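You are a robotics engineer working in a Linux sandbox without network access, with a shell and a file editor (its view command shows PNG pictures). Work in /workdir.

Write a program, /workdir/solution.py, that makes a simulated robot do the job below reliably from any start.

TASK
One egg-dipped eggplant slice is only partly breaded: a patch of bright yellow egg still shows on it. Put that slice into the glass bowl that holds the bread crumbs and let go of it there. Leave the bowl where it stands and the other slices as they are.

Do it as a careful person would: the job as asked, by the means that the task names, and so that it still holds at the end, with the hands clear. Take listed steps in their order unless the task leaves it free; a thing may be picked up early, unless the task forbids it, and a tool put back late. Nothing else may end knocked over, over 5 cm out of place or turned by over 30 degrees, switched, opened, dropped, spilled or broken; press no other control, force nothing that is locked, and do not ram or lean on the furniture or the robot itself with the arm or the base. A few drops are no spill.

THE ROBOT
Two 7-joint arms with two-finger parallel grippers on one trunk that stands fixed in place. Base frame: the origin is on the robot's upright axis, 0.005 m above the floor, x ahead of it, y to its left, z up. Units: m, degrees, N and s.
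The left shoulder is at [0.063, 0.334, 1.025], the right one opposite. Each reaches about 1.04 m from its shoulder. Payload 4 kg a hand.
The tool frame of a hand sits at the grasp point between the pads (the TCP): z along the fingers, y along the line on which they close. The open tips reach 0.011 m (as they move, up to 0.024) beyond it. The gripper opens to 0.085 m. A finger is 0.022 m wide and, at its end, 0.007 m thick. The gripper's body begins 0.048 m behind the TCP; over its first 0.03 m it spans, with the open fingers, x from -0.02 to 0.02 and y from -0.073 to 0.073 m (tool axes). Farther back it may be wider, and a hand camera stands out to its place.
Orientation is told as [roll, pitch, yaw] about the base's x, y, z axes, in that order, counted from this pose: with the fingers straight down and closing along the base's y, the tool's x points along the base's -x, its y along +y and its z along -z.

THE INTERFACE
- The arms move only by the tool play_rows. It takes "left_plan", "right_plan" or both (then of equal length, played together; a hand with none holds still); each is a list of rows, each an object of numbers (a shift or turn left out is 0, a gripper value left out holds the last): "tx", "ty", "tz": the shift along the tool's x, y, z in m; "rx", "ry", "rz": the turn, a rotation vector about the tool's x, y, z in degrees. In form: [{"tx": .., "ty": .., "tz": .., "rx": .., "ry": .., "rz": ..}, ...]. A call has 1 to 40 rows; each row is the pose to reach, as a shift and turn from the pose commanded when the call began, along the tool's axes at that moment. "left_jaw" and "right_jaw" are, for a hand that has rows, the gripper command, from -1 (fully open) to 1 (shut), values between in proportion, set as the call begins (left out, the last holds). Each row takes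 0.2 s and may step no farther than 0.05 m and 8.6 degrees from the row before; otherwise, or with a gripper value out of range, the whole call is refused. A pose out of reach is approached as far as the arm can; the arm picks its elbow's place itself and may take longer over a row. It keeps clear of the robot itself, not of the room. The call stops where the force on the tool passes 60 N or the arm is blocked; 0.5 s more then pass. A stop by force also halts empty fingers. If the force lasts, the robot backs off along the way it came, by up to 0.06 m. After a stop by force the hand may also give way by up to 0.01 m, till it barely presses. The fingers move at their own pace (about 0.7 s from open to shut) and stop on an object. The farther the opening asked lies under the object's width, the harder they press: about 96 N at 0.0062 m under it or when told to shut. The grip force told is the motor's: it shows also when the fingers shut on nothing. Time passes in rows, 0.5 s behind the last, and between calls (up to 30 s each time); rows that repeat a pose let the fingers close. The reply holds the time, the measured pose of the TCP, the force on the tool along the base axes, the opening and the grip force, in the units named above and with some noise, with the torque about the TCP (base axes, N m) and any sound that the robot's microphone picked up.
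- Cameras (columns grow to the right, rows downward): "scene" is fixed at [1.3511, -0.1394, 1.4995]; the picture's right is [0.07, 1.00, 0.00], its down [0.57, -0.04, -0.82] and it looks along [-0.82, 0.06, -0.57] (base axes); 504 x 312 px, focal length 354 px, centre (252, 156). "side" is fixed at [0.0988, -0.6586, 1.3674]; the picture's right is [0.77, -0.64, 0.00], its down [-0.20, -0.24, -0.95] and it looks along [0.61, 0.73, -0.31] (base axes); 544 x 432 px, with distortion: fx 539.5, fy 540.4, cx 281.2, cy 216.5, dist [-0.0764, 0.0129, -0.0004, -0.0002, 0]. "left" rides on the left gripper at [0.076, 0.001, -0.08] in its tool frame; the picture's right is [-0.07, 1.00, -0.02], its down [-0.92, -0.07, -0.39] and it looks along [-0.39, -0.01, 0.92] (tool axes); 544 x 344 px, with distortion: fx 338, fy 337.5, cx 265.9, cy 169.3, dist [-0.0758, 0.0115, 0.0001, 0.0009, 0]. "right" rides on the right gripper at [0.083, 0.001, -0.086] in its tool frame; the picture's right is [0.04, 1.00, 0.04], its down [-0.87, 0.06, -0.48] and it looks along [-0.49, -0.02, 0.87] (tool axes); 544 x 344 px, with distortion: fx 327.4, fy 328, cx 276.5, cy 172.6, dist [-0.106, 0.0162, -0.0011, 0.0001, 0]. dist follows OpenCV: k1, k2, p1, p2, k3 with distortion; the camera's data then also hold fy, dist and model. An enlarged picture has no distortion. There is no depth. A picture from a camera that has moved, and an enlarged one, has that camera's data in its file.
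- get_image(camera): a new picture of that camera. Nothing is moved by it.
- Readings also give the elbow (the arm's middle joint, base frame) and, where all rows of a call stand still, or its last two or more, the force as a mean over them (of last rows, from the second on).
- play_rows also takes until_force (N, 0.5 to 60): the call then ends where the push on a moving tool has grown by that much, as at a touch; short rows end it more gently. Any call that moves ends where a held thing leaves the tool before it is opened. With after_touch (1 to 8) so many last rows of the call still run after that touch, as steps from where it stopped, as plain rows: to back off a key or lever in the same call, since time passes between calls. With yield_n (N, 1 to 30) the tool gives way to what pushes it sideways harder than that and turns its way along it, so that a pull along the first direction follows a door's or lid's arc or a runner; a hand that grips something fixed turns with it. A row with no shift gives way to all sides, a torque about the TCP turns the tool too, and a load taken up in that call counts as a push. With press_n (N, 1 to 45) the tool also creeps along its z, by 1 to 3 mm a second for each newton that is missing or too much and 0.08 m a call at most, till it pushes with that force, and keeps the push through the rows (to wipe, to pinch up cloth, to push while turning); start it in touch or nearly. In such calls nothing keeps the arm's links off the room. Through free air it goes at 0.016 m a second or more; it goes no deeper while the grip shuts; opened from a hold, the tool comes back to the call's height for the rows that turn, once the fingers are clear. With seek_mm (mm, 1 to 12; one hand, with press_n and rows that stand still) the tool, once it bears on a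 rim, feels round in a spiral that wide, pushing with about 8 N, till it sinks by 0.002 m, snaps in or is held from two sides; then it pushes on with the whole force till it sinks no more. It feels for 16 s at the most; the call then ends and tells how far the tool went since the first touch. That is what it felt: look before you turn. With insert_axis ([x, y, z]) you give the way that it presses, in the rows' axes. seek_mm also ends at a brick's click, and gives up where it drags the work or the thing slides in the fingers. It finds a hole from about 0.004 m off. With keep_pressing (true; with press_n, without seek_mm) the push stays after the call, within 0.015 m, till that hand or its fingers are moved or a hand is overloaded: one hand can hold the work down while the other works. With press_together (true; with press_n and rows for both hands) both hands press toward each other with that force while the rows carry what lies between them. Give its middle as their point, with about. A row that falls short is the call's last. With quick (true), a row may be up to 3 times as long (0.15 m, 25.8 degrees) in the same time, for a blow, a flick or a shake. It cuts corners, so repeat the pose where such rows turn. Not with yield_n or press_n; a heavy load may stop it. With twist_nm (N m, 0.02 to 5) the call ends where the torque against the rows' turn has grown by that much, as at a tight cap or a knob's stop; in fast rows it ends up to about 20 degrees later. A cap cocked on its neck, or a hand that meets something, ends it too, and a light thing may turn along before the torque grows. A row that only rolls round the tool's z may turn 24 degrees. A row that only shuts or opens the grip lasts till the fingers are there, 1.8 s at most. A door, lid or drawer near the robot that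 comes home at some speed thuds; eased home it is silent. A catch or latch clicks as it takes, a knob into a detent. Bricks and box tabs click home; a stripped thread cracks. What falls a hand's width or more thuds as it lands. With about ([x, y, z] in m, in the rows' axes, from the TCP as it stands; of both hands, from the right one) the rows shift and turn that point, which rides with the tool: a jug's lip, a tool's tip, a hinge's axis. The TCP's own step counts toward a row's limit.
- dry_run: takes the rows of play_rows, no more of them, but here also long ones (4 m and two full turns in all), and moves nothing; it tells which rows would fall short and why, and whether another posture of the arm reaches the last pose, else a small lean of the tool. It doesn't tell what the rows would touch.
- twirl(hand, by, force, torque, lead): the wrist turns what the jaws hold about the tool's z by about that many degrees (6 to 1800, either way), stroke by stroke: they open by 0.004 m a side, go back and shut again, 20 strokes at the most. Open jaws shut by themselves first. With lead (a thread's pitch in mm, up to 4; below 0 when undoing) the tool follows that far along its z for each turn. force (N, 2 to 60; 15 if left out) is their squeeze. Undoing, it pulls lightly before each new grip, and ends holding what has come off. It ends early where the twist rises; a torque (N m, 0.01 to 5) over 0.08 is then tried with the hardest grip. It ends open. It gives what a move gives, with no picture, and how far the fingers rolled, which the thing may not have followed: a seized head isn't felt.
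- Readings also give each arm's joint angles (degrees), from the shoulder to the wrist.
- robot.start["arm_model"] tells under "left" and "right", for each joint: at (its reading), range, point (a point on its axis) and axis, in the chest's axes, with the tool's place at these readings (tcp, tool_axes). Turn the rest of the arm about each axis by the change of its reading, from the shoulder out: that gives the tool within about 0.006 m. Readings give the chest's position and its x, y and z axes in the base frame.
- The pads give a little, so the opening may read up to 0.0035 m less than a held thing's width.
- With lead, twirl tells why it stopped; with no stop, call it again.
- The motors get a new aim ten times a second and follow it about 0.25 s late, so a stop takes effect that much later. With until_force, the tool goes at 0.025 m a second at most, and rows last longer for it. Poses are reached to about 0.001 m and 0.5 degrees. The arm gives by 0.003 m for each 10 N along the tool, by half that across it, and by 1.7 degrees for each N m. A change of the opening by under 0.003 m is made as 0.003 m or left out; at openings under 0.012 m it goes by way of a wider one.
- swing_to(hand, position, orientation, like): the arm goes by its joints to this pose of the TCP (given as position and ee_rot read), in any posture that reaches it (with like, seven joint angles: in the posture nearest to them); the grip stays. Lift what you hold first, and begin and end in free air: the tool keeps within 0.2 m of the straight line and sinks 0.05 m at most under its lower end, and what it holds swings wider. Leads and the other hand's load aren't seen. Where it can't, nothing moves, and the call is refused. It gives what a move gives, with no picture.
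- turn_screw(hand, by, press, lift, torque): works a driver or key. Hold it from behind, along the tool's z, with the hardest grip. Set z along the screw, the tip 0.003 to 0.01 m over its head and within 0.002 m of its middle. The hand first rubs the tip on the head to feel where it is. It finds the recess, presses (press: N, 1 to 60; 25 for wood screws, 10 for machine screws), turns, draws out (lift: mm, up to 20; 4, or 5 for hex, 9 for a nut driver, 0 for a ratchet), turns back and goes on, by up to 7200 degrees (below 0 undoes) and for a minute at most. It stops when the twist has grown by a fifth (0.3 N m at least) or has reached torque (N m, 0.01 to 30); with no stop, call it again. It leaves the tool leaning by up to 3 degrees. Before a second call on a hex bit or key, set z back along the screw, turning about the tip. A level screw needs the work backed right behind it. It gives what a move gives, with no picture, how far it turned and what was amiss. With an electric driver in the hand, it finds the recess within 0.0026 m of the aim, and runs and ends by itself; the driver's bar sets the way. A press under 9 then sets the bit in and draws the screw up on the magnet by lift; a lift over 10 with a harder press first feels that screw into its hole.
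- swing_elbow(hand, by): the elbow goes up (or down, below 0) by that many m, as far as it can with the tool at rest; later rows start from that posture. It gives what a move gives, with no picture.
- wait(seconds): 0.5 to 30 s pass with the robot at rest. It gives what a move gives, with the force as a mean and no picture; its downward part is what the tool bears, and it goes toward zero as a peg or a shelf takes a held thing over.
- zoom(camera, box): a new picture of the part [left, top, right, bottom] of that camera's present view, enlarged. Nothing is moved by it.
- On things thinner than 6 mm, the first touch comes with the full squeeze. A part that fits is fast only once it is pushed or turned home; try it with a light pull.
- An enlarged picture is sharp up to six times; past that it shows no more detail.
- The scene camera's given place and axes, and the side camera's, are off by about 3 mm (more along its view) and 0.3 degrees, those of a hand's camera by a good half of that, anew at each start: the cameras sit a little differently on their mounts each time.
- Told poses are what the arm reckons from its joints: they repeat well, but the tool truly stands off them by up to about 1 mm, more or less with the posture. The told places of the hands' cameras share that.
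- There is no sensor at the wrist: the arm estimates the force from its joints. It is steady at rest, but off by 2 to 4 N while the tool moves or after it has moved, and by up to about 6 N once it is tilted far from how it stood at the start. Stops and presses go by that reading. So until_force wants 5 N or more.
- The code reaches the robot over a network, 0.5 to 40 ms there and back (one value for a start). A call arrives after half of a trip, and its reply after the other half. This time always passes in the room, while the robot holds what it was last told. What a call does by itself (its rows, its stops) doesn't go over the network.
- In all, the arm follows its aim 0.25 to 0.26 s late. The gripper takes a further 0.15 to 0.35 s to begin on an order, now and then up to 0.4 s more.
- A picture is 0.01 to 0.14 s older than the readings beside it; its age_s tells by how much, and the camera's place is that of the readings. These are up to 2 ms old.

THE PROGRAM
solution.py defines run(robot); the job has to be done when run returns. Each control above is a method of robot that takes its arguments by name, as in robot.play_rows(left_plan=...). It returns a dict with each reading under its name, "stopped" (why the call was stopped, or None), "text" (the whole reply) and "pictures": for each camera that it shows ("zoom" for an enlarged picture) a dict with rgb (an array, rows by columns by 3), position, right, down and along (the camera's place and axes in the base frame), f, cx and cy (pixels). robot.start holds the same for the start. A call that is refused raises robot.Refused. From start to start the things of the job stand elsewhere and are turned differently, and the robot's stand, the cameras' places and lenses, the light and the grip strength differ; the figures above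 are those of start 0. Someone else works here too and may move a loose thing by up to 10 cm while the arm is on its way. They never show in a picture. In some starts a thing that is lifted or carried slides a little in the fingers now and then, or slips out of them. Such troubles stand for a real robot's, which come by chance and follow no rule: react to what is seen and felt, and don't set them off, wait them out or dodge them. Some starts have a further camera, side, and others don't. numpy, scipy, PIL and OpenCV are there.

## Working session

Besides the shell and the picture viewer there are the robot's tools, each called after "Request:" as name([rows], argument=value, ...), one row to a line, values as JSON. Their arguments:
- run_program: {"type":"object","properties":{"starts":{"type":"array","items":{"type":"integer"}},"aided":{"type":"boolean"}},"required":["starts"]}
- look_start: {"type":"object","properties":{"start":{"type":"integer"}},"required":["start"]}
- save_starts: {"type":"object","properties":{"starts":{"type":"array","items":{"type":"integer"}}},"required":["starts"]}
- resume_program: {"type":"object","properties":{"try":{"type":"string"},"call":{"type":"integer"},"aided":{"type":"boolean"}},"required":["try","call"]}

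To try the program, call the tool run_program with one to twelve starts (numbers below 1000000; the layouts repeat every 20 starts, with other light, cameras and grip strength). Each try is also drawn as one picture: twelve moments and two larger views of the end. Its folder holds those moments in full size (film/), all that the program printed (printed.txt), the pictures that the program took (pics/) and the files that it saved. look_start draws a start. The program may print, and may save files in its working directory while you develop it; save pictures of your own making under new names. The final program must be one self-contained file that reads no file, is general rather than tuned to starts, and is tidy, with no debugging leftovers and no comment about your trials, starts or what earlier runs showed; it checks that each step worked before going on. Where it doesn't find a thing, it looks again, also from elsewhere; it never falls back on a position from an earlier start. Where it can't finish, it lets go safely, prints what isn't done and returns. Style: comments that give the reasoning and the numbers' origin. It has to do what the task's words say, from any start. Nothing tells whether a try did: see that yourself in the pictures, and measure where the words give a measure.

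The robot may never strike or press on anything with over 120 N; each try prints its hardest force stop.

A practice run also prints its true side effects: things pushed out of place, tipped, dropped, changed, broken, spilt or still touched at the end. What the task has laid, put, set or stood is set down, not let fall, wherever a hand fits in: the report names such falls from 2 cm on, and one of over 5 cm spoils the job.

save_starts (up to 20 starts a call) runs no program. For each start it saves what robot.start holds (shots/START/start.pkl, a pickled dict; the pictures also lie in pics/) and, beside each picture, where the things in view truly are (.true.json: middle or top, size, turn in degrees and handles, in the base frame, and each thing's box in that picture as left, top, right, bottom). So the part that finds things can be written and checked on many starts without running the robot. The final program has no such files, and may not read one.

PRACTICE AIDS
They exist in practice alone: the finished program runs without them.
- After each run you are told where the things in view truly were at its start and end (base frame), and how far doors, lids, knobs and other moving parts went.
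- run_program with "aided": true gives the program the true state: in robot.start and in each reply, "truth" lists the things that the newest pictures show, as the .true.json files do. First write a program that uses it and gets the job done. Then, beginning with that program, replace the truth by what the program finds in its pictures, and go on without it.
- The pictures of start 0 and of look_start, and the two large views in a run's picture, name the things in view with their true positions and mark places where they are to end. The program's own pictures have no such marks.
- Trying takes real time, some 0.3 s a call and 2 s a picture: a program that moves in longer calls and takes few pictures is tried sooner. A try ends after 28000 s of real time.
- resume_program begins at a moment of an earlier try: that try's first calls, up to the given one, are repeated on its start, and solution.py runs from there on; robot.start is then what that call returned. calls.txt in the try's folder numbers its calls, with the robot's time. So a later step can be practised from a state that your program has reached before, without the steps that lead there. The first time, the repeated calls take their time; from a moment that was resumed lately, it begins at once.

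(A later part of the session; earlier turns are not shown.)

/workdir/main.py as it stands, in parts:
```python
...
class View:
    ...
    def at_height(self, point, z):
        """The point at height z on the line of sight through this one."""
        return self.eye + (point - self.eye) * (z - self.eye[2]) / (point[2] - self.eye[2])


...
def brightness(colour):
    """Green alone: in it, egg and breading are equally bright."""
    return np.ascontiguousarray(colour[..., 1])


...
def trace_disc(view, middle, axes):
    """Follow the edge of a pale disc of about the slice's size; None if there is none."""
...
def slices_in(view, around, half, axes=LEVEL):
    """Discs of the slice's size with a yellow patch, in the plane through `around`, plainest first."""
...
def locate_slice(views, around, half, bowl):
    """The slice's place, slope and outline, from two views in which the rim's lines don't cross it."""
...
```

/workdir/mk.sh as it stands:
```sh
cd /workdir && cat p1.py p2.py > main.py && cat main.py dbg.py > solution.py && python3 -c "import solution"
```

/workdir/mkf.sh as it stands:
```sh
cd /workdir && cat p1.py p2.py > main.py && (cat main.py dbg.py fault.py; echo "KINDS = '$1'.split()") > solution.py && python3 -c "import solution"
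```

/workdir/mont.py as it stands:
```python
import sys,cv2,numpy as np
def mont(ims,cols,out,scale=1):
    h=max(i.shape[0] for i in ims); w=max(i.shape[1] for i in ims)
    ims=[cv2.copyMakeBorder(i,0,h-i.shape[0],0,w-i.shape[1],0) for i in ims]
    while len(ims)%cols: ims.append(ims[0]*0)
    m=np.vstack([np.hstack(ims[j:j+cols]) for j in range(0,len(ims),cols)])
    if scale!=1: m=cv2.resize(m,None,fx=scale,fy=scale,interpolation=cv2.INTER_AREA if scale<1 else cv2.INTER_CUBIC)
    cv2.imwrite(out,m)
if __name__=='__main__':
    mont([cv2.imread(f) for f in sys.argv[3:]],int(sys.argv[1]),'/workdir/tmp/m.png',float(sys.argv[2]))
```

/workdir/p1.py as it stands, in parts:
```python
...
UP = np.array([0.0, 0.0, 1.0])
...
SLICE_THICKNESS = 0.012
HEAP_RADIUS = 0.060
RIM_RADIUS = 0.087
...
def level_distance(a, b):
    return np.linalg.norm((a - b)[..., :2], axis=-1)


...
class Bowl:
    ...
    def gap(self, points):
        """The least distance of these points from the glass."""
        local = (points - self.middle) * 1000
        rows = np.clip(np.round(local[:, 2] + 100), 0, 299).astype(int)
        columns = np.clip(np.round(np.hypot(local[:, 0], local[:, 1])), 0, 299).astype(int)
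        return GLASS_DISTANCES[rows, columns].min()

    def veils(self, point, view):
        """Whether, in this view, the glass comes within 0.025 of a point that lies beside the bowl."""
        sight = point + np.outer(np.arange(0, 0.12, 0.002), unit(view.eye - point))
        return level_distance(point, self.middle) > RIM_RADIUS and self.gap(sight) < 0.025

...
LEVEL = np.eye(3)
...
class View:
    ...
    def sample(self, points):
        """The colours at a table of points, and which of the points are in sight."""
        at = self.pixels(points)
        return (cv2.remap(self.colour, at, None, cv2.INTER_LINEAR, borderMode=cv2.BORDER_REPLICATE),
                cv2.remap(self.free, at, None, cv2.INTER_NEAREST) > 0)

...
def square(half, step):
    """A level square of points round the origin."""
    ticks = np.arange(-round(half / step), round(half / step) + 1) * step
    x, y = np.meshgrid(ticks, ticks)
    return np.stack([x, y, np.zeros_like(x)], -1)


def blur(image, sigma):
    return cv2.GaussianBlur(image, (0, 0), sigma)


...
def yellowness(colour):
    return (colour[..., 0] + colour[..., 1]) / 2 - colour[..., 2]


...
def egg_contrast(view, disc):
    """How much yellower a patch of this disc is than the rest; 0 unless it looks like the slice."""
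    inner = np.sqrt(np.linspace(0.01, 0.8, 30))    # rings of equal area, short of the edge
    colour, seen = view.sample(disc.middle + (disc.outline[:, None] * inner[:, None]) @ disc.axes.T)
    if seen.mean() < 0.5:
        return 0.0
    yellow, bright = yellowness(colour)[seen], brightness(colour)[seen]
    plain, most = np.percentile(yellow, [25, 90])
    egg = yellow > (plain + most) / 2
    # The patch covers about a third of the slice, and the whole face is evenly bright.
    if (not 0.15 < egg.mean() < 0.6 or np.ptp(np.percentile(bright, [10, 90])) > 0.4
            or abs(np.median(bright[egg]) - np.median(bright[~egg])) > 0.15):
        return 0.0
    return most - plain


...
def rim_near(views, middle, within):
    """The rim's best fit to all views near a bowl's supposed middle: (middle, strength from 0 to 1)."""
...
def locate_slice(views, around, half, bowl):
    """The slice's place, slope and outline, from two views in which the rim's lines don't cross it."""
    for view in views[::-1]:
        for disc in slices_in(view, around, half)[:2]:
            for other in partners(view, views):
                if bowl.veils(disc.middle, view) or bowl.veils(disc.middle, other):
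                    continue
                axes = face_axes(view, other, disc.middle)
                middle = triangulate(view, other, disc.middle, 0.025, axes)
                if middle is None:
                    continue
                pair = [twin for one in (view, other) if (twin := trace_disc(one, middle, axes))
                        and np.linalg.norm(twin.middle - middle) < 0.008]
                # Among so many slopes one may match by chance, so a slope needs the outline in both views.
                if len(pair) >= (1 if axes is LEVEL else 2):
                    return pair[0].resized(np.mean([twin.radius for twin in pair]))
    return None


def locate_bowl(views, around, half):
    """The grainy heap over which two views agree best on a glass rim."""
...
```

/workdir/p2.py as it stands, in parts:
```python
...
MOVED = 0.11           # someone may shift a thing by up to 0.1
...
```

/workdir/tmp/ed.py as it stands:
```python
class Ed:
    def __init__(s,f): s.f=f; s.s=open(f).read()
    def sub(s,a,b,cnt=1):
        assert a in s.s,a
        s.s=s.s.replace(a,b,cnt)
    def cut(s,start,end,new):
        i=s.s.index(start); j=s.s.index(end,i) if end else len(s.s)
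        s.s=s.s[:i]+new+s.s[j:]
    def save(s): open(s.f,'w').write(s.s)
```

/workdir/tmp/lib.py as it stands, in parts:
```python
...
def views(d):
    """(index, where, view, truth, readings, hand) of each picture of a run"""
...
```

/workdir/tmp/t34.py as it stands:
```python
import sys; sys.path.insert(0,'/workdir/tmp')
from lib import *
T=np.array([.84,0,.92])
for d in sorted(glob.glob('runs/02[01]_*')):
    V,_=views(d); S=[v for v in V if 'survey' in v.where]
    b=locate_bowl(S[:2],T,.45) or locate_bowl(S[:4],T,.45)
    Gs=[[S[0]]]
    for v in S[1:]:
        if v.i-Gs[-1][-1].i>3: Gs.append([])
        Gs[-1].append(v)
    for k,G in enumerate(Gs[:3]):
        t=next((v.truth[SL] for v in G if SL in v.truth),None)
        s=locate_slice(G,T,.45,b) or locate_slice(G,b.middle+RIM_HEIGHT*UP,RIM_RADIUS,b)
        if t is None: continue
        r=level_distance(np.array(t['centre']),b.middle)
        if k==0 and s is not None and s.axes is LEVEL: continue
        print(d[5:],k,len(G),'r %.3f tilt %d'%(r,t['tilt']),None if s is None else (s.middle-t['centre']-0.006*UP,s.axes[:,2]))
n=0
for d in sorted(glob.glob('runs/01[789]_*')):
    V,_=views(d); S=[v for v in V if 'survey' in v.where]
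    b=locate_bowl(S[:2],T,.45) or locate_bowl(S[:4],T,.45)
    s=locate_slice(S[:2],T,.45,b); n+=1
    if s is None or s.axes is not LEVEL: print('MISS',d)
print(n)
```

```bash
cd /workdir && cat > tmp/e24.py <<'EOF'
import sys; sys.path.insert(0,'tmp')
from ed import Ed
e=Ed('p1.py')
e.sub("comes within 0.025 of a point","comes within 0.018 of a point")
e.sub("self.gap(sight) < 0.025","self.gap(sight) < 0.018")
e.sub('''                # Among so many slopes one may match by chance, so a slope needs the outline in both views.
                if len(pair) >= (1 if axes is LEVEL else 2):
''','''                # Slopes and the rim's lines can match by chance: then both views have to show the outline.
                plain = axes is LEVEL and level_distance(middle, bowl.middle) > RIM_RADIUS
                if len(pair) >= (1 if plain else 2):
''')
e.save()
EOF
python3 tmp/e24.py && sh mkf.sh "lift carry carry carry" && python3 tmp/t34.py | cut -c1-110
```

```text
020_start10 1 2 r 0.124 tilt 23 (array([ 0.   , -0.002, -0.002]), array([-0.051, -0.391,  0.919]))
020_start10 2 2 r 0.010 tilt 2 None
020_start11 1 4 r 0.124 tilt 0 (array([-0.001,  0.004,  0.001]), array([0., 0., 1.]))
020_start11 2 2 r 0.125 tilt 0 None
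020_start12 1 2 r 0.101 tilt 0 None
020_start13 1 4 r 0.109 tilt 48 (array([-0.003,  0.006,  0.003]), array([-0.098,  0.587,  0.804]))
020_start13 2 2 r 0.014 tilt 1 (array([ 0.001, -0.002,  0.001]), array([0., 0., 1.]))
020_start14 1 4 r 0.041 tilt 37 (array([-0.001, -0.004,  0.001]), array([-0.215, -0.496,  0.842]))
020_start15 1 2 r 0.016 tilt 1 None
020_start16 1 2 r 0.217 tilt 0 (array([-0.001, -0.001,  0.   ]), array([0., 0., 1.]))
020_start16 2 2 r 0.018 tilt 2 (array([-0.002, -0.001, -0.001]), array([0., 0., 1.]))
020_start17 1 4 r 0.093 tilt 20 None
020_start8 1 2 r 0.021 tilt 4 (array([ 0.   , -0.   ,  0.007]), array([0., 0., 1.]))
020_start9 1 2 r 0.071 tilt 0 (array([-0.   ,  0.001,  0.005]), array([0., 0., 1.]))
021_start11 1 4 r 0.124 tilt 0 (array([-0.001,  0.004,  0.001]), array([0., 0., 1.]))
021_start11 2 2 r 0.142 tilt 17 (array([ 0.003,  0.002, -0.007]), array([ 0.   , -0.292,  0.956]))
021_start12 1 4 r 0.103 tilt 0 None
021_start12 2 4 r 0.103 tilt 0 None
021_start17 1 4 r 0.094 tilt 20 None
021_start9 1 4 r 0.049 tilt 56 (array([ 0.002, -0.   ,  0.007]), array([-0.38 , -0.57 ,  0.728]))
32
```

Request:
run_program(starts=[12,19,24,26,28,30], aided=true)

```text
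start 12: the program ran to its end; ended at 139 s after 71 calls; force stops 0; side effects: none; picture: runs/022_start12/film.png
truly, at the start (base frame, m): egg-dipped eggplant slice middle [0.884, 0.118, 0.924], turned 68.0 degrees; crumb bowl top [0.885, -0.104, 0.904], turned -81.0 degrees
truly, at the end (base frame, m): egg-dipped eggplant slice middle [0.889, -0.106, 0.925], turned 112.0 degrees; crumb bowl top [0.885, -0.105, 0.904], turned -82.0 degrees; breaded eggplant slice middle [0.856, 0.431, 0.91], turned -1.0 degrees
truly, parts that move: far cart drawer slides from 0 (shut) to 280 (open) mm: 0 at the start, 0 to 0 on the way, 0 at the end; egg carton lid turns from 0 (shut) to 150 (open) degrees: -0 at the start, -0 to -0 on the way, -0 at the end
FAULT carry [-0.015  0.071  0.   ] 0.48
 survey [0.884 0.118 0.931] normal [0. 0. 1.] bowl [ 0.884 -0.103  0.92 ]
Looking again: the slice slipped out of the fingers.
 survey [0.882 0.003 0.928] normal [0. 0. 1.] bowl [ 0.885 -0.104  0.919]
Done: the partly breaded slice lies in the bowl of crumbs.
cpu 6

start 19: the program ran to its end; ended at 72 s after 35 calls; force stops 0; side effects: dipped slice was dropped, not set down; egg-dipped eggplant slice was let fall 6 cm into its place; picture: runs/022_start19/film.png
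truly, at the start (base frame, m): egg-dipped eggplant slice middle [0.856, 0.149, 0.92], turned 76.0 degrees; crumb bowl top [0.849, -0.018, 0.899], turned 1.0 degrees
truly, at the end (base frame, m): egg-dipped eggplant slice middle [0.841, -0.029, 0.921], turned -114.0 degrees; crumb bowl top [0.849, -0.018, 0.899], turned 2.0 degrees; breaded eggplant slice middle [0.794, 0.429, 0.905], turned 6.0 degrees; breaded eggplant slice middle [0.797, 0.533, 0.904], turned 6.0 degrees
truly, parts that move: far cart drawer slides from 0 (shut) to 280 (open) mm: 0 at the start, 0 to 0 on the way, 0 at the end
FAULT carry [-0.058 -0.066  0.   ] 0.59
 survey [0.857 0.149 0.925] normal [0. 0. 1.] bowl [ 0.853 -0.018  0.913]
Looking again: the slice slipped out of the fingers.
Done: the partly breaded slice lies in the bowl of crumbs.
cpu 2

start 24: the program ran to its end; ended at 112 s after 60 calls; force stops 0; side effects: none; picture: runs/022_start24/film.png
truly, at the start (base frame, m): egg-dipped eggplant slice middle [0.896, 0.06, 0.929], turned 66.0 degrees; crumb bowl top [0.859, -0.16, 0.909], turned -178.0 degrees
truly, at the end (base frame, m): egg-dipped eggplant slice middle [0.873, -0.157, 0.93], turned 91.0 degrees; crumb bowl top [0.861, -0.16, 0.909], turned -178.0 degrees
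truly, parts that move: far cart drawer slides from 0 (shut) to 280 (open) mm: 0 at the start, 0 to 0 on the way, 0 at the end; foil seal turns from 0 (shut) to 150 (open) degrees: 12 at the start, 12 to 12 on the way, 12 at the end; egg carton lid turns from 0 (shut) to 150 (open) degrees: -0 at the start, -0 to -0 on the way, -0 at the end
FAULT lift [-0.03   0.044  0.   ] 0.77
 survey [0.897 0.06  0.936] normal [0. 0. 1.] bowl [ 0.861 -0.159  0.923]
Looking again: the slice slipped out of the fingers.
 survey [0.9   0.061 0.935] normal [0. 0. 1.] bowl [ 0.862 -0.16   0.921]
Done: the partly breaded slice lies in the bowl of crumbs.
cpu 3

start 26: the program ran to its end; ended at 116 s after 60 calls; force stops 0; side effects: none; picture: runs/022_start26/film.png
truly, at the start (base frame, m): egg-dipped eggplant slice middle [0.861, 0.066, 0.923], turned 70.0 degrees; crumb bowl top [0.842, -0.135, 0.903], turned -93.0 degrees
truly, at the end (base frame, m): egg-dipped eggplant slice middle [0.856, -0.129, 0.924], turned 94.0 degrees; crumb bowl top [0.842, -0.135, 0.903], turned -93.0 degrees; breaded eggplant slice middle [0.834, 0.351, 0.908], turned 1.0 degrees; breaded eggplant slice middle [0.85, 0.453, 0.907], turned 0.0 degrees; raw eggplant slice middle [0.885, -0.399, 0.934], turned 100.0 degrees
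truly, parts that move: far cart drawer slides from 0 (shut) to 280 (open) mm: 0 at the start, 0 to 0 on the way, 0 at the end; foil seal turns from 0 (shut) to 150 (open) degrees: 12 at the start, 12 to 12 on the way, 12 at the end
FAULT lift [0.054 0.074 0.   ] 0.82
 survey [0.856 0.064 0.937] normal [0. 0. 1.] bowl [ 0.838 -0.132  0.924]
Looking again: the slice slipped out of the fingers.
 survey [0.859 0.066 0.937] normal [0. 0. 1.] bowl [ 0.84  -0.132  0.915]
Done: the partly breaded slice lies in the bowl of crumbs.
cpu 3

start 28: the program ran to its end; ended at 116 s after 61 calls; force stops 0; side effects: none; picture: runs/022_start28/film.png
truly, at the start (base frame, m): egg-dipped eggplant slice middle [0.829, 0.142, 0.929], turned 76.0 degrees; crumb bowl top [0.807, -0.02, 0.909], turned -85.0 degrees
truly, at the end (base frame, m): egg-dipped eggplant slice middle [0.825, -0.028, 0.93], turned 71.0 degrees; crumb bowl top [0.809, -0.021, 0.909], turned -85.0 degrees; breaded eggplant slice middle [0.782, 0.428, 0.914], turned 17.0 degrees; breaded eggplant slice middle [0.769, 0.521, 0.913], turned 17.0 degrees
truly, parts that move: far cart drawer slides from 0 (shut) to 280 (open) mm: 0 at the start, 0 to 0 on the way, 0 at the end; foil seal turns from 0 (shut) to 150 (open) degrees: 12 at the start, 12 to 12 on the way, 12 at the end
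FAULT lift [ 0.066 -0.001  0.   ] 0.3
 survey [0.83  0.139 0.94 ] normal [0. 0. 1.] bowl [ 0.809 -0.02   0.926]
Looking again: the slice slipped out of the fingers.
 survey [0.831 0.14  0.938] normal [0. 0. 1.] bowl [ 0.811 -0.021  0.921]
Done: the partly breaded slice lies in the bowl of crumbs.
cpu 3

start 30: the program ran to its end; ended at 121 s after 65 calls; force stops 0; side effects: none; picture: runs/022_start30/film.png
truly, at the start (base frame, m): egg-dipped eggplant slice middle [0.837, -0.005, 0.922], turned 61.0 degrees; crumb bowl top [0.804, -0.187, 0.901], turned 3.0 degrees
truly, at the end (base frame, m): egg-dipped eggplant slice middle [0.816, -0.19, 0.923], turned 81.0 degrees; crumb bowl top [0.804, -0.187, 0.901], turned 3.0 degrees; raw eggplant slice middle [0.829, -0.482, 0.933], turned 95.0 degrees; raw eggplant slice middle [0.833, -0.479, 0.921], turned 45.0 degrees; raw eggplant slice middle [0.831, -0.481, 0.909], turned -5.0 degrees; white slice plate middle [0.83, -0.481, 0.906], turned -5.0 degrees; glass crumb bowl middle [0.804, -0.187, 0.932], turned 3.0 degrees
truly, parts that move: far cart drawer slides from 0 (shut) to 280 (open) mm: 0 at the start, 0 to 0 on the way, 0 at the end; egg carton lid turns from 0 (shut) to 150 (open) degrees: -0 at the start, -0 to -0 on the way, -0 at the end
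FAULT carry [-0.016 -0.083  0.   ] 0.3
 survey [ 0.837 -0.004  0.928] normal [0. 0. 1.] bowl [ 0.806 -0.185  0.914]
Looking again: the slice slipped out of the fingers.
 survey [ 0.832 -0.059  0.929] normal [-0.05 -0.45  0.89] bowl [ 0.806 -0.185  0.914]
Done: the partly breaded slice lies in the bowl of crumbs.
cpu 4
```

```bash
cd /workdir && cat > tmp/t35.py <<'EOF'
import sys; sys.path.insert(0,'/workdir/tmp')
from lib import *
def area(view,bowl):
    offsets=square(HEAP_RADIUS,0.001)
    colour,seen=view.sample(bowl.middle+SLICE_THICKNESS*UP+offsets)
    on=seen&(np.linalg.norm(offsets,axis=-1)<HEAP_RADIUS-0.006)
    y=blur(yellowness(colour),2)
    return int(ndimage.binary_opening(on&(y>np.median(y[on])+0.15),iterations=4).sum()), round(float(np.percentile(y[on],95)-np.median(y[on])),2)
ims=[];T=np.array([.84,0,.92])
for d in sorted(sum((glob.glob('runs/'+a+'_*') for a in sys.argv[1:]),[])):
    V,_=views(d); S=[v for v in V if 'survey' in v.where]
    b=locate_bowl(S[:2],T,.45) or locate_bowl(S[:4],T,.45)
    out=[]
    for v in V:
        if 'slice_in_bowl' in v.where:
            m,s=rim_near([v],b.middle,MOVED)
            out.append((v.hand,(v.eye-b.middle).round(2).tolist(),round(float(s),2),area(v,Bowl(m)))); last=v
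    ims.append(last.picture['rgb'][...,::-1]); print(d[5:],*out)
mont(ims[:12],3,'tmp/o.png',0.6)
EOF
python3 tmp/t35.py 022; sed -n '/^ATTEMPTS/,$p' p2.py | sed -n 1,100p
```

```text
022_start12 ('right', [-0.06, -0.02, 0.26], 0.56, (0, 0.02)) ('left', [-0.06, 0.03, 0.27], 0.55, (1600, 0.43))
022_start19 ('left', [-0.06, 0.02, 0.26], 0.56, (3329, 0.53))
022_start24 ('right', [-0.06, -0.01, 0.26], 0.57, (0, 0.02)) ('right', [-0.06, -0.01, 0.26], 0.58, (1680, 0.53))
022_start26 ('right', [-0.06, -0.02, 0.25], 0.45, (0, 0.03)) ('right', [-0.06, -0.02, 0.25], 0.45, (1529, 0.41))
022_start28 ('left', [-0.05, 0.02, 0.25], 0.49, (0, 0.02)) ('left', [-0.05, 0.03, 0.26], 0.5, (1556, 0.46))
022_start30 ('right', [-0.06, -0.01, 0.26], 0.57, (0, 0.03)) ('left', [-0.05, 0.04, 0.27], 0.56, (1612, 0.44))
ATTEMPTS = 7
MOVED = 0.11           # someone may shift a thing by up to 0.1
TOUCH = 7              # the force reading is off by up to 4 while the tool moves


class Job:
    def __init__(self, robot):
        self.arms = [Arm(robot, "left"), Arm(robot, "right")]
        self.arm = None          # the one at work
        self.bowl = None
        self.grasp = None
        self.taken_from = None   # the pose at which the slice in the hand was gripped
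        self.lifted = False      # till then, the slice can't be in the bowl
        self.narrowest = None    # the slice's width before any grip has dented it
        self.blocked = []

    def do(self):
        self.turn_cameras_up()
        for _ in range(ATTEMPTS):
            disc = self.survey()
            if self.bowl.holds(disc.middle):
                return
            try:
                self.set_down(self.pick_up(disc))
            except Setback as setback:
                print(f"Looking again: {setback}.")
            arm = self.arm
            self.withdraw()
            done = self.lifted and self.slice_in_bowl(arm)
            arm.move(arm.rest_pose())
            if done:
                return
            arm.swing(arm.rest_pose())    # over many straight moves the joints drift toward their limits
        raise Unfinished(f"{ATTEMPTS} attempts failed")

    def turn_cameras_up(self):
        for arm in self.arms:    # apart first, as the cameras swing wide
            arm.move(replace(arm.rest_pose().shifted((-0.1, 0, 0)), axes=arm.commanded.axes))
        for arm in self.arms:
            arm.swing(arm.rest_pose())
            if arm.reading("grip_width") < FULL_OPEN - 0.002:
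                arm.set_opening(FULL_OPEN)

    def survey(self):
        """Find the bowl and the slice with both hand cameras, from one station after another."""
        # The stations cover the band of the worktop that a leaning hand reaches.
        stations = [(0.84, 0), (0.84, -0.17), (0.84, 0.17), (0.74, -0.06), (0.94, 0.06)]
        views, bowl = [], None
        for x, y in stations:
            target = np.array([x, y, WORKTOP])
            # The arm that moves outward goes first, so the hands stay apart.
            for arm in sorted(self.arms, key=lambda arm: arm.side * (arm.pose.place[1] - y)):
                arm.move(arm.viewpoint(target + (-0.11, 0.15 * arm.side, 0.41), target))
            views += [arm.look() for arm in self.arms]
            bowl = bowl or self.known_bowl(views[-2:]) or locate_bowl(views, target, 0.45)
            if not bowl:
                continue
            self.bowl = bowl
            disc = locate_slice(views, target, 0.45, bowl)
            if self.lifted and not disc:    # a slice that slipped may have landed on the rim
                disc = locate_slice(views, bowl.middle + RIM_HEIGHT * UP, RIM_RADIUS, bowl)
            if disc and (self.lifted or not bowl.holds(disc.middle)):
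                return disc
        raise Unfinished(f"the {'partly breaded slice' if bowl else 'bowl of crumbs'} wasn't found")

    def known_bowl(self, views):
        """The slice may cover the crumbs by now, so the bowl is followed by its rim.
        No other bowl can have come as near to where it stood."""
        if self.bowl is None:
            return None
        middle, strength = rim_near(views, self.bowl.middle, MOVED)
        return Bowl(middle) if strength > PLAIN_RIM else None

    def slice_in_bowl(self, arm):
        """Look from nearly straight above: seen aslant, a slice on the rim also covers the crumbs."""
        eye = self.bowl.middle + 0.26 * UP - 0.06 * heading(azimuth_of(self.bowl.middle - arm.shoulder))
        arm.move(arm.viewpoint(eye, self.bowl.middle))
        view = arm.look()
        self.bowl = self.known_bowl([view]) or self.bowl
        return egg_on_crumbs(view, self.bowl)

    def pick_up(self, disc):
        """Grip and lift the slice. Gives its edge in the tool's axes."""
        plans = [(plan_grasp(arm, disc, self.bowl, self.blocked), arm) for arm in self.arms]
        plans = [(*plan, arm) for plan, arm in plans if plan]
        if not plans:
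            raise Unfinished("no arm can both take the slice where it lies and reach into the bowl")
        _, self.grasp, self.arm = min(plans, key=lambda plan: plan[0])
        for arm in self.arms:
            if arm is not self.arm:
                arm.move(arm.rest_pose())

        self.narrowest = self.narrowest or np.ptp(disc.outline @ SPOKES.T, axis=0).min()
        seen, view = self.line_up(disc)
        felt = self.straddle(seen, view)
        self.grip()
        if not self.lifted:    # the same cameras gave both heights, so the touch corrects the bowl's too
            self.bowl = Bowl(self.bowl.middle + (felt.middle - seen.middle) * UP)
        self.taken_from, self.lifted = self.arm.commanded, True
```

View /workdir/tmp/o.png

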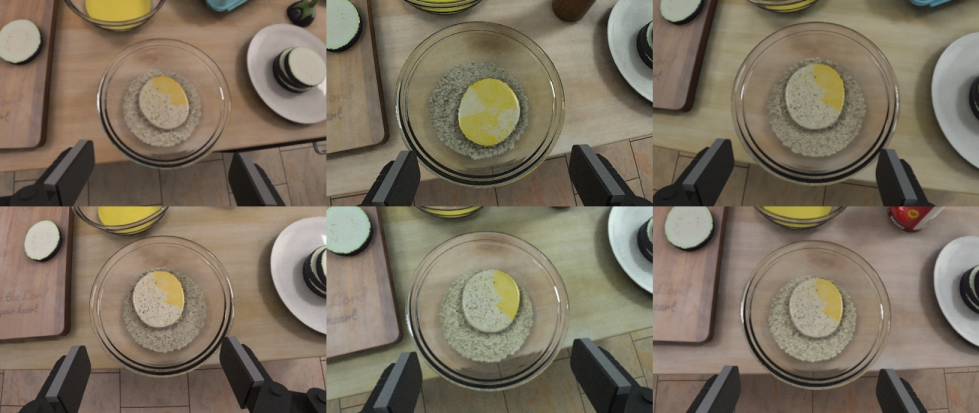

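```bash
cd /workdir && cat > tmp/t36.py <<'EOF'
import sys; sys.path.insert(0,'/workdir/tmp')
from lib import *
import main
from multiprocessing import Pool
def stats(view,disc):
    inner=np.sqrt(np.linspace(0.01,0.8,30))
    colour,seen=view.sample(disc.middle+(disc.outline[:,None]*inner[:,None])@disc.axes.T)
    if seen.mean()<0.5: return None
    y,b=yellowness(colour)[seen],brightness(colour)[seen]
    p,m=np.percentile(y,[12,88]); egg=y>(p+m)/2
    return m-p,egg.mean(),np.ptp(np.percentile(b,[10,90])),np.median(b[egg])-np.median(b[~egg])
T=np.array([.84,0,.92])
def one(d):
    cv2.setNumThreads(1)
    V,_=views(d); S=[v for v in V if 'survey' in v.where]
    b=locate_bowl(S[:2],T,.45) or locate_bowl(S[:4],T,.45)
    if b is None: return []
    s=locate_slice(S[:2],T,.45,b)
    if s is None: return []
    out=[]
    for v in [w for w in S if w.i<13]:
        def rec(view,disc):
            st=stats(view,disc)
            if st: out.append((d,level_distance(view.at_height(disc.middle,s.middle[2]),s.middle)<0.015,*st))
            return 0
        old=main.egg_contrast; main.egg_contrast=rec
        slices_in(v,T,.45); main.egg_contrast=old
    return out
V,_=views('runs/022_start19'); v=V[-1]
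disc=trace_disc(v,np.array([0.841,-0.029,0.927]),LEVEL); print('flipped',np.array(stats(v,disc)))
R=sum(Pool(6).map(one,sorted(glob.glob('runs/01[4-9]_*')+glob.glob('runs/02*_*'))),[])
A=np.array([r[1:] for r in R],float)
t=A[A[:,0]==1,1:]; f=A[A[:,0]==0,1:]
print(len(t),'true min',t.min(0),'max',t.max(0), 'p2',np.percentile(t[:,0],2))
print(len(f),'false'); 
for r in sorted([r for r in R if not r[1]],key=lambda r:-r[2])[:12]: print(r[0],np.array(r[2:]))
EOF
python3 tmp/t36.py
```

```text
flipped [ 0.588  0.585  0.064 -0.031]multiprocessing.pool.RemoteTraceback: 
"""
Traceback (most recent call last):
  File "/workdir/tmp/t36.py", line 15, in one
    V,_=views(d); S=[v for v in V if 'survey' in v.where]
        ~~~~~^^^
  File "/workdir/tmp/lib.py", line 7, in views
    L=pickle.load(open(d+'/log.pkl','rb')); out=[]; last=L[0][2]
                  ~~~~^^^^^^^^^^^^^^^^^^^
FileNotFoundError: [Errno 2] No such file or directory: 'runs/014_start0/log.pkl'
"""

The above exception was the direct cause of the following exception:

Traceback (most recent call last):
  File "/workdir/tmp/t36.py", line 31, in <module>
    R=sum(Pool(6).map(one,sorted(glob.glob('runs/01[4-9]_*')+glob.glob('runs/02*_*'))),[])
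          ~~~~~~~~~~~^^^^^^^^^^^^^^^^^^^^^^^^^^^^^^^^^^^^^^^^^^^^^^^^^^^^^^^^^^^^^^^^^
FileNotFoundError: [Errno 2] No such file or directory: 'runs/014_start0/log.pkl'
```

```bash
cd /workdir && sed -i "s#sorted(glob.glob('runs/01\[4-9\]_\*')+glob.glob('runs/02\*_\*'))#[f[:-8] for f in sorted(glob.glob('runs/0[12]*/log.pkl'))]#" tmp/t36.py && python3 tmp/t36.py 2>&1 | tail -16
```

```text
          ^^^^^^^^^^
ValueError: not enough values to unpack (expected 4, got 3)
"""

The above exception was the direct cause of the following exception:

Traceback (most recent call last):
  File "/workdir/tmp/t36.py", line 31, in <module>
    R=sum(Pool(6).map(one,[f[:-8] for f in sorted(glob.glob('runs/0[12]*/log.pkl'))]),[])
          ~~~~~~~~~~~^^^^^^^^^^^^^^^^^^^^^^^^^^^^^^^^^^^^^^^^^^^^^^^^^^^^^^^^^^^^^^^^
ValueError: not enough values to unpack (expected 4, got 3)
```

```bash
cd /workdir && sed -i "s#sorted(glob.glob('runs/0\[12\]\*/log.pkl'))\]#sorted(glob.glob('runs/0[12]*/log.pkl')) if f>'runs/015']#" tmp/t36.py && python3 tmp/t36.py 2>&1 | tail -16 | cut -c1-200
```

```text
flipped [ 0.588  0.585  0.064 -0.031]
112 true min [ 0.177  0.3    0.056 -0.07 ] max [0.595 0.338 0.16  0.06 ] p2 0.1933053680419922
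385 false
runs/018_start108 [0.236 0.685 0.487 0.105]
runs/022_start30 [ 0.213  0.257  1.286 -1.217]
runs/021_start14 [ 0.208  0.44   0.573 -0.361]
runs/020_start14 [ 0.207  0.448  0.561 -0.362]
runs/017_start60 [ 0.196  0.28   1.139 -0.912]
runs/021_start11 [0.184 0.651 0.775 0.05 ]
runs/019_start6 [ 0.184  0.392  0.517 -0.294]
runs/019_start3 [ 0.165  0.219  1.134 -0.819]
runs/017_start55 [0.082 0.686 1.302 0.486]
runs/018_start55 [0.082 0.686 1.302 0.486]
runs/018_start107 [0.08  0.488 0.178 0.006]
runs/017_start61 [0.08  0.64  1.296 0.501]
```

```bash
cd /workdir && cat > tmp/e25.py <<'EOF'
import sys; sys.path.insert(0,'tmp')
from ed import Ed
e=Ed('p1.py')
e.sub('''    # The patch covers about a third of the slice, and the whole face is evenly bright.
    if (not 0.15 < egg.mean() < 0.6 or np.ptp(np.percentile(bright, [10, 90])) > 0.4
''','''    # Egg covers a third of one face and nearly two thirds of the other, and each face is evenly bright.
    if (not 0.15 < egg.mean() < 0.75 or np.ptp(np.percentile(bright, [10, 90])) > 0.35
''')
e.save()
EOF
python3 tmp/e25.py && sh mk.sh
```

```text
(no output)
```

Request:
run_program(starts=[1200,2341,3463,4571,5692,6713,7836,8957,9078,10199,11215,12327])

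```text
start 1200: the program ran to its end; ended at 67 s after 29 calls; force stops 0; side effects: none; picture: runs/023_start1200/film.png
truly, at the start (base frame, m): egg-dipped eggplant slice middle [0.89, -0.027, 0.921], turned 62.0 degrees; crumb bowl top [0.835, -0.204, 0.9], turned 2.0 degrees
truly, at the end (base frame, m): egg-dipped eggplant slice middle [0.85, -0.2, 0.921], turned 89.0 degrees; crumb bowl top [0.836, -0.204, 0.9], turned 3.0 degrees; raw eggplant slice middle [0.852, -0.497, 0.931], turned 93.0 degrees; raw eggplant slice middle [0.856, -0.495, 0.919], turned 43.0 degrees
truly, parts that move: far cart drawer slides from 0 (shut) to 280 (open) mm: 0 at the start, 0 to 0 on the way, 0 at the end
Done: the partly breaded slice lies in the bowl of crumbs.
cpu 2

start 2341: the program ran to its end; ended at 66 s after 33 calls; force stops 0; side effects: dipped slice was dropped, not set down; egg-dipped eggplant slice was let fall 5 cm into its place; picture: runs/023_start2341/film.png
truly, at the start (base frame, m): egg-dipped eggplant slice middle [0.856, -0.057, 0.931], turned 62.0 degrees; crumb bowl top [0.813, -0.231, 0.911], turned 176.0 degrees
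truly, at the end (base frame, m): egg-dipped eggplant slice middle [0.821, -0.222, 0.931], turned 85.0 degrees; crumb bowl top [0.813, -0.231, 0.911], turned 176.0 degrees; glass crumb bowl middle [0.813, -0.231, 0.941], turned 176.0 degrees; raw eggplant slice middle [0.847, -0.525, 0.942], turned 95.0 degrees; raw eggplant slice middle [0.851, -0.522, 0.93], turned 45.0 degrees
truly, parts that move: far cart drawer slides from 0 (shut) to 280 (open) mm: 0 at the start, 0 to 0 on the way, 0 at the end
Looking again: the slice slipped out of the fingers.
Done: the partly breaded slice lies in the bowl of crumbs.
cpu 2

start 3463: the program ran to its end; ended at 69 s after 30 calls; force stops 0; side effects: none; picture: runs/023_start3463/film.png
truly, at the start (base frame, m): egg-dipped eggplant slice middle [0.894, -0.028, 0.932], turned 66.0 degrees; crumb bowl top [0.856, -0.195, 0.911], turned 172.0 degrees
truly, at the end (base frame, m): egg-dipped eggplant slice middle [0.868, -0.196, 0.932], turned 90.0 degrees; crumb bowl top [0.856, -0.195, 0.911], turned 172.0 degrees; raw eggplant slice middle [0.873, -0.489, 0.942], turned 94.0 degrees
truly, parts that move: far cart drawer slides from 0 (shut) to 280 (open) mm: 0 at the start, 0 to 0 on the way, 0 at the end
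Done: the partly breaded slice lies in the bowl of crumbs.
cpu 2

start 4571: the program ran to its end; ended at 69 s after 29 calls; force stops 0; side effects: none; picture: runs/023_start4571/film.png
truly, at the start (base frame, m): egg-dipped eggplant slice middle [0.872, 0.173, 0.932], turned 75.0 degrees; crumb bowl top [0.861, -0.052, 0.912], turned 106.0 degrees
truly, at the end (base frame, m): egg-dipped eggplant slice middle [0.871, -0.056, 0.933], turned 69.0 degrees; crumb bowl top [0.861, -0.052, 0.912], turned 106.0 degrees; breaded eggplant slice middle [0.822, 0.456, 0.917], turned 5.0 degrees
truly, parts that move: far cart drawer slides from 0 (shut) to 280 (open) mm: 52.5 at the start, 52.5 to 52.5 on the way, 52.5 at the end; foil seal turns from 0 (shut) to 150 (open) degrees: 12 at the start, 12 to 12 on the way, 12 at the end
Done: the partly breaded slice lies in the bowl of crumbs.
cpu 2

start 5692: the program ran to its end; ended at 74 s after 33 calls; force stops 0; side effects: none; picture: runs/023_start5692/film.png
truly, at the start (base frame, m): egg-dipped eggplant slice middle [0.884, 0.118, 0.924], turned 68.0 degrees; crumb bowl top [0.885, -0.104, 0.904], turned -81.0 degrees
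truly, at the end (base frame, m): egg-dipped eggplant slice middle [0.9, -0.098, 0.925], turned 85.0 degrees; crumb bowl top [0.885, -0.104, 0.904], turned -81.0 degrees; breaded eggplant slice middle [0.856, 0.431, 0.91], turned -1.0 degrees
truly, parts that move: far cart drawer slides from 0 (shut) to 280 (open) mm: 0 at the start, 0 to 0 on the way, 0 at the end; egg carton lid turns from 0 (shut) to 150 (open) degrees: -0 at the start, -0 to -0 on the way, -0 at the end
Done: the partly breaded slice lies in the bowl of crumbs.
cpu 2

start 6713: the program ran to its end; ended at 68 s after 29 calls; force stops 0; side effects: none; picture: runs/023_start6713/film.png
truly, at the start (base frame, m): egg-dipped eggplant slice middle [0.856, 0.017, 0.916], turned 72.0 degrees; crumb bowl top [0.848, -0.135, 0.895], turned -2.0 degrees
truly, at the end (base frame, m): egg-dipped eggplant slice middle [0.862, -0.13, 0.916], turned 105.0 degrees; crumb bowl top [0.848, -0.135, 0.895], turned -2.0 degrees; breaded eggplant slice middle [0.841, 0.31, 0.901], turned 0.0 degrees
truly, parts that move: far cart drawer slides from 0 (shut) to 280 (open) mm: 0 at the start, 0 to 0 on the way, 0 at the end; foil seal turns from 0 (shut) to 150 (open) degrees: 12 at the start, 12 to 12 on the way, 12 at the end
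Done: the partly breaded slice lies in the bowl of crumbs.
cpu 2

start 7836: the program ran to its end; ended at 69 s after 29 calls; force stops 0; side effects: none; picture: runs/023_start7836/film.png
truly, at the start (base frame, m): egg-dipped eggplant slice middle [0.835, 0.132, 0.932], turned 69.0 degrees; crumb bowl top [0.831, -0.13, 0.912], turned -85.0 degrees
truly, at the end (base frame, m): egg-dipped eggplant slice middle [0.842, -0.125, 0.933], turned 93.0 degrees; crumb bowl top [0.831, -0.13, 0.912], turned -85.0 degrees; breaded eggplant slice middle [0.797, 0.405, 0.917], turned 5.0 degrees
truly, parts that move: far cart drawer slides from 0 (shut) to 280 (open) mm: 0 at the start, 0 to 0 on the way, 0 at the end; foil seal turns from 0 (shut) to 150 (open) degrees: 12 at the start, 12 to 12 on the way, 12 at the end
Done: the partly breaded slice lies in the bowl of crumbs.
cpu 2

start 8957: the program ran to its end; ended at 66 s after 29 calls; force stops 0; side effects: none; picture: runs/023_start8957/film.png
truly, at the start (base frame, m): egg-dipped eggplant slice middle [0.844, 0.153, 0.929], turned 77.0 degrees; crumb bowl top [0.84, -0.008, 0.908], turned -80.0 degrees
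truly, at the end (base frame, m): egg-dipped eggplant slice middle [0.857, -0.014, 0.929], turned 73.0 degrees; crumb bowl top [0.84, -0.008, 0.908], turned -80.0 degrees; breaded eggplant slice middle [0.78, 0.454, 0.914], turned 3.0 degrees; breaded eggplant slice middle [0.789, 0.557, 0.913], turned 3.0 degrees
truly, parts that move: far cart drawer slides from 0 (shut) to 280 (open) mm: 0 at the start, 0 to 0 on the way, 0 at the end; foil seal turns from 0 (shut) to 150 (open) degrees: 12 at the start, 12 to 12 on the way, 12 at the end
Done: the partly breaded slice lies in the bowl of crumbs.
cpu 2

start 9078: the program ran to its end; ended at 65 s after 29 calls; force stops 0; side effects: none; picture: runs/023_start9078/film.png
truly, at the start (base frame, m): egg-dipped eggplant slice middle [0.818, -0.032, 0.922], turned 64.0 degrees; crumb bowl top [0.791, -0.197, 0.901], turned -99.0 degrees
truly, at the end (base frame, m): egg-dipped eggplant slice middle [0.806, -0.198, 0.922], turned 97.0 degrees; crumb bowl top [0.791, -0.197, 0.901], turned -99.0 degrees; raw eggplant slice middle [0.803, -0.489, 0.932], turned 94.0 degrees; raw eggplant slice middle [0.807, -0.486, 0.92], turned 44.0 degrees; raw eggplant slice middle [0.805, -0.488, 0.908], turned -6.0 degrees; white slice plate middle [0.805, -0.488, 0.906], turned -6.0 degrees; glass crumb bowl middle [0.791, -0.197, 0.931], turned -99.0 degrees; pepper mill middle [0.907, -0.361, 0.986], turned -61.0 degrees
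truly, parts that move: far cart drawer slides from 0 (shut) to 280 (open) mm: 49.8 at the start, 49.8 to 49.8 on the way, 49.8 at the end
Done: the partly breaded slice lies in the bowl of crumbs.
cpu 2

start 10199: the program ran to its end; ended at 70 s after 30 calls; force stops 0; side effects: none; picture: runs/023_start10199/film.png
truly, at the start (base frame, m): egg-dipped eggplant slice middle [0.856, 0.149, 0.92], turned 76.0 degrees; crumb bowl top [0.849, -0.018, 0.899], turned 1.0 degrees
truly, at the end (base frame, m): egg-dipped eggplant slice middle [0.865, -0.024, 0.92], turned 69.0 degrees; crumb bowl top [0.849, -0.018, 0.899], turned 1.0 degrees; breaded eggplant slice middle [0.794, 0.429, 0.905], turned 6.0 degrees; breaded eggplant slice middle [0.797, 0.533, 0.904], turned 6.0 degrees
truly, parts that move: far cart drawer slides from 0 (shut) to 280 (open) mm: 0 at the start, 0 to 0 on the way, 0 at the end; foil seal turns from 0 (shut) to 150 (open) degrees: 12 at the start, 12 to 12 on the way, 12 at the end
Done: the partly breaded slice lies in the bowl of crumbs.
cpu 2

start 11215: the program ran to its end; ended at 111 s after 49 calls; force stops 0; side effects: none; picture: runs/023_start11215/film.png
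truly, at the start (base frame, m): egg-dipped eggplant slice middle [0.83, -0.038, 0.933], turned 61.0 degrees; crumb bowl top [0.771, -0.301, 0.912], turned 91.0 degrees
truly, at the end (base frame, m): egg-dipped eggplant slice middle [0.785, -0.309, 0.933], turned 85.0 degrees; crumb bowl top [0.772, -0.301, 0.912], turned 91.0 degrees; glass crumb bowl middle [0.772, -0.301, 0.942], turned 91.0 degrees; raw eggplant slice middle [0.804, -0.517, 0.943], turned 94.0 degrees; raw eggplant slice middle [0.808, -0.515, 0.931], turned 44.0 degrees; raw eggplant slice middle [0.807, -0.516, 0.919], turned -6.0 degrees; white slice plate middle [0.806, -0.516, 0.917], turned -6.0 degrees; breaded eggplant slice middle [0.856, 0.335, 0.917], turned -5.0 degrees
truly, parts that move: far cart drawer slides from 0 (shut) to 280 (open) mm: 52.1 at the start, 52.1 to 52.1 on the way, 52.1 at the end; egg carton lid turns from 0 (shut) to 150 (open) degrees: -0 at the start, -0 to -0 on the way, -0 at the end
Looking again: the fingers met something before they were down.
Done: the partly breaded slice lies in the bowl of crumbs.
cpu 5

start 12327: the program ran to its end; ended at 68 s after 30 calls; force stops 0; side effects: none; picture: runs/023_start12327/film.png
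truly, at the start (base frame, m): egg-dipped eggplant slice middle [0.887, 0.205, 0.926], turned 76.0 degrees; crumb bowl top [0.89, 0.051, 0.906], turned -174.0 degrees
truly, at the end (base frame, m): egg-dipped eggplant slice middle [0.907, 0.046, 0.927], turned 74.0 degrees; crumb bowl top [0.89, 0.051, 0.906], turned -174.0 degrees; breaded eggplant slice middle [0.827, 0.485, 0.911], turned 6.0 degrees
truly, parts that move: far cart drawer slides from 0 (shut) to 280 (open) mm: 0 at the start, 0 to 0 on the way, 0 at the end; foil seal turns from 0 (shut) to 150 (open) degrees: 12 at the start, 12 to 12 on the way, 12 at the end
Done: the partly breaded slice lies in the bowl of crumbs.
cpu 2
```

```bash
cd /workdir && sed -n 12,28p runs/023_start2341/trace.txt | cut -c1-215; echo; sed -n 12,20p runs/023_start11215/trace.txt | cut -c1-170; grep straddle runs/023_start11215/trace.txt | tail -4 | cut -c1-170; cat > tmp/t37.py <<'EOF'
import sys; sys.path.insert(0,'/workdir/tmp')
from lib import *
ims=[]
for s in sys.argv[1:]:
    V,_=views('runs/'+s); ims+=[v.picture['rgb'][...,::-1] for v in V if 'straddle' in v.where or 'centre_over_bowl' in v.where][:2]
mont(ims,2,'tmp/o.png')
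EOF
python3 tmp/t37.py 023_start2341 023_start1200
```

```text
12 t=37.4 pick_up/straddle/move right p=[0.8558, -0.059, 0.9556] e=[0.1, 43.2, 159.1] F=[-0.4, -2.0, -0.5] w=0.0853 g=0.1 
13 pick_up/straddle/look get_image right
14 t=40.0 pick_up/straddle/move right p=[0.8559, -0.0587, 0.942] e=[0.1, 43.1, 159.1] F=[-0.6, -2.6, -0.2] w=0.0853 g=0.3 stopped in row 10 (right hand): the force on the tool changed by as much as was asked; the
15 t=41.6 pick_up/straddle/move right p=[0.8557, -0.0587, 0.942] e=[0.1, 43.5, 159.1] F=[-0.3, -2.3, -0.2] w=0.0853 g=0.5 stopped in row 6 (right hand): the force on the tool changed by as much as was asked; the 
16 t=42.7 pick_up/straddle/move right p=[0.8526, -0.0579, 0.9471] e=[0.0, 42.3, 159.0] F=[0.4, -1.4, 0.2] w=0.0853 g=0.1 
17 t=44.2 pick_up/grip/set_opening right p=[0.8527, -0.0573, 0.9496] e=[-0.2, 42.4, 159.0] F=[-0.5, -1.0, 3.3] w=0.0647 g=2.3 
18 t=45.2 pick_up/grip/wait right p=[0.8527, -0.0573, 0.9496] e=[-0.2, 42.4, 159.0] F=[-0.4, -0.9, 3.3] w=0.0647 g=2.2 
19 t=46.9 pick_up/carry_to/move right p=[0.853, -0.0583, 1.0062] e=[0.0, 42.3, 159.0] F=[-1.0, -1.5, 1.0] w=0.0644 g=1.6 
20 t=48.9 set_down/centre_over_bowl/carry_to/move right p=[0.8319, -0.1968, 1.0062] e=[-0.5, 42.6, -179.6] F=[-0.9, -0.4, -1.9] w=0.0676 g=0.1 stopped in row 6 (right hand): the held thing left the tool; the command
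21 t=49.9 set_down/centre_over_bowl/carry_to/holding/wait right p=[0.832, -0.1969, 1.0062] e=[-0.4, 42.5, -179.6] F=[-1.4, -0.5, -1.7] w=0.0673 g=0.1 
22 t=50.9 set_down/centre_over_bowl/carry_to/holding/wait right p=[0.832, -0.1968, 1.0062] e=[-0.4, 42.5, -179.6] F=[-1.3, -0.4, -1.4] w=0.0673 g=0.1 
23 t=51.9 set_down/centre_over_bowl/carry_to/holding/wait right p=[0.832, -0.1968, 1.0062] e=[-0.4, 42.5, -179.6] F=[-1.3, -0.4, -1.6] w=0.0673 g=0.1 
24 t=52.9 withdraw/holding/wait right p=[0.832, -0.1969, 1.0062] e=[-0.4, 42.5, -179.6] F=[-1.2, -0.5, -1.4] w=0.0673 g=0.1 
25 t=53.9 withdraw/holding/wait right p=[0.832, -0.1968, 1.0062] e=[-0.4, 42.5, -179.6] F=[-1.3, -0.4, -1.7] w=0.0673 g=0.0 
26 t=54.9 withdraw/holding/wait right p=[0.832, -0.1969, 1.0062] e=[-0.4, 42.5, -179.6] F=[-1.1, -0.3, -1.5] w=0.0673 g=0.0 
27 t=56.4 withdraw/set_opening right p=[0.832, -0.1969, 1.0062] e=[-0.4, 42.5, -179.6] F=[-1.2, -0.5, -1.6] w=0.0792 g=0.1 
28 t=58.5 withdraw/move right p=[0.8142, -0.1998, 1.0767] e=[-0.5, 42.5, -179.7] F=[-1.3, -0.5, -0.1] w=0.0792 g=0.2 

12 survey/look get_image right
13 t=41.7 pick_up/move left p=[0.5428, 0.394, 1.2254] e=[0.1, 45.2, 179.9] F=[0.3, -4.2, 0.6] w=0.0853 g=0.1 
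14 t=45.3 pick_up/line_up/move right p=[0.7588, -0.0064, 1.0291] e=[-51.4, 50.3, 105.9] F=[-0.7, 2.1, 0.5] w=0.0853 g=0.1 
15 pick_up/line_up/look get_image right
16 t=48.0 pick_up/straddle/move right p=[0.8026, -0.0425, 0.9732] e=[-43.4, 32.1, 84.1] F=[-0.9, 2.6, 0.5] w=0.0853 g=0.1 
17 pick_up/straddle/look get_image right
18 t=50.2 pick_up/straddle/move right p=[0.8088, -0.0392, 0.9671] e=[-43.4, 32.2, 84.1] F=[1.2, 1.9, 1.4] w=0.0853 g=0.0 stopped in row 8 (right hand): the force on the t
19 t=51.8 pick_up/straddle/move right p=[0.8085, -0.04, 0.9656] e=[-43.5, 31.8, 83.8] F=[1.2, 3.1, 1.2] w=0.0853 g=0.1 stopped in row 5 (right hand): the force on the too
20 t=53.9 withdraw/move right p=[0.7914, -0.0466, 1.0348] e=[-43.5, 31.8, 83.8] F=[-0.9, 2.0, -1.1] w=0.0853 g=0.0 
32 t=82.2 pick_up/straddle/move right p=[0.8275, -0.0365, 0.9679] e=[0.0, 42.0, 155.8] F=[-0.9, 1.7, -0.6] w=0.0853 g=0.1 
33 pick_up/straddle/look get_image right
34 t=85.3 pick_up/straddle/move right p=[0.8276, -0.0363, 0.9425] e=[0.0, 42.3, 155.8] F=[-0.8, 2.4, 1.2] w=0.0853 g=0.0 stopped in row 13 (right hand): the force on the 
35 t=86.4 pick_up/straddle/move right p=[0.8288, -0.0371, 0.949] e=[0.3, 41.8, 156.5] F=[-0.8, 1.7, 0.2] w=0.0853 g=0.0 
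```

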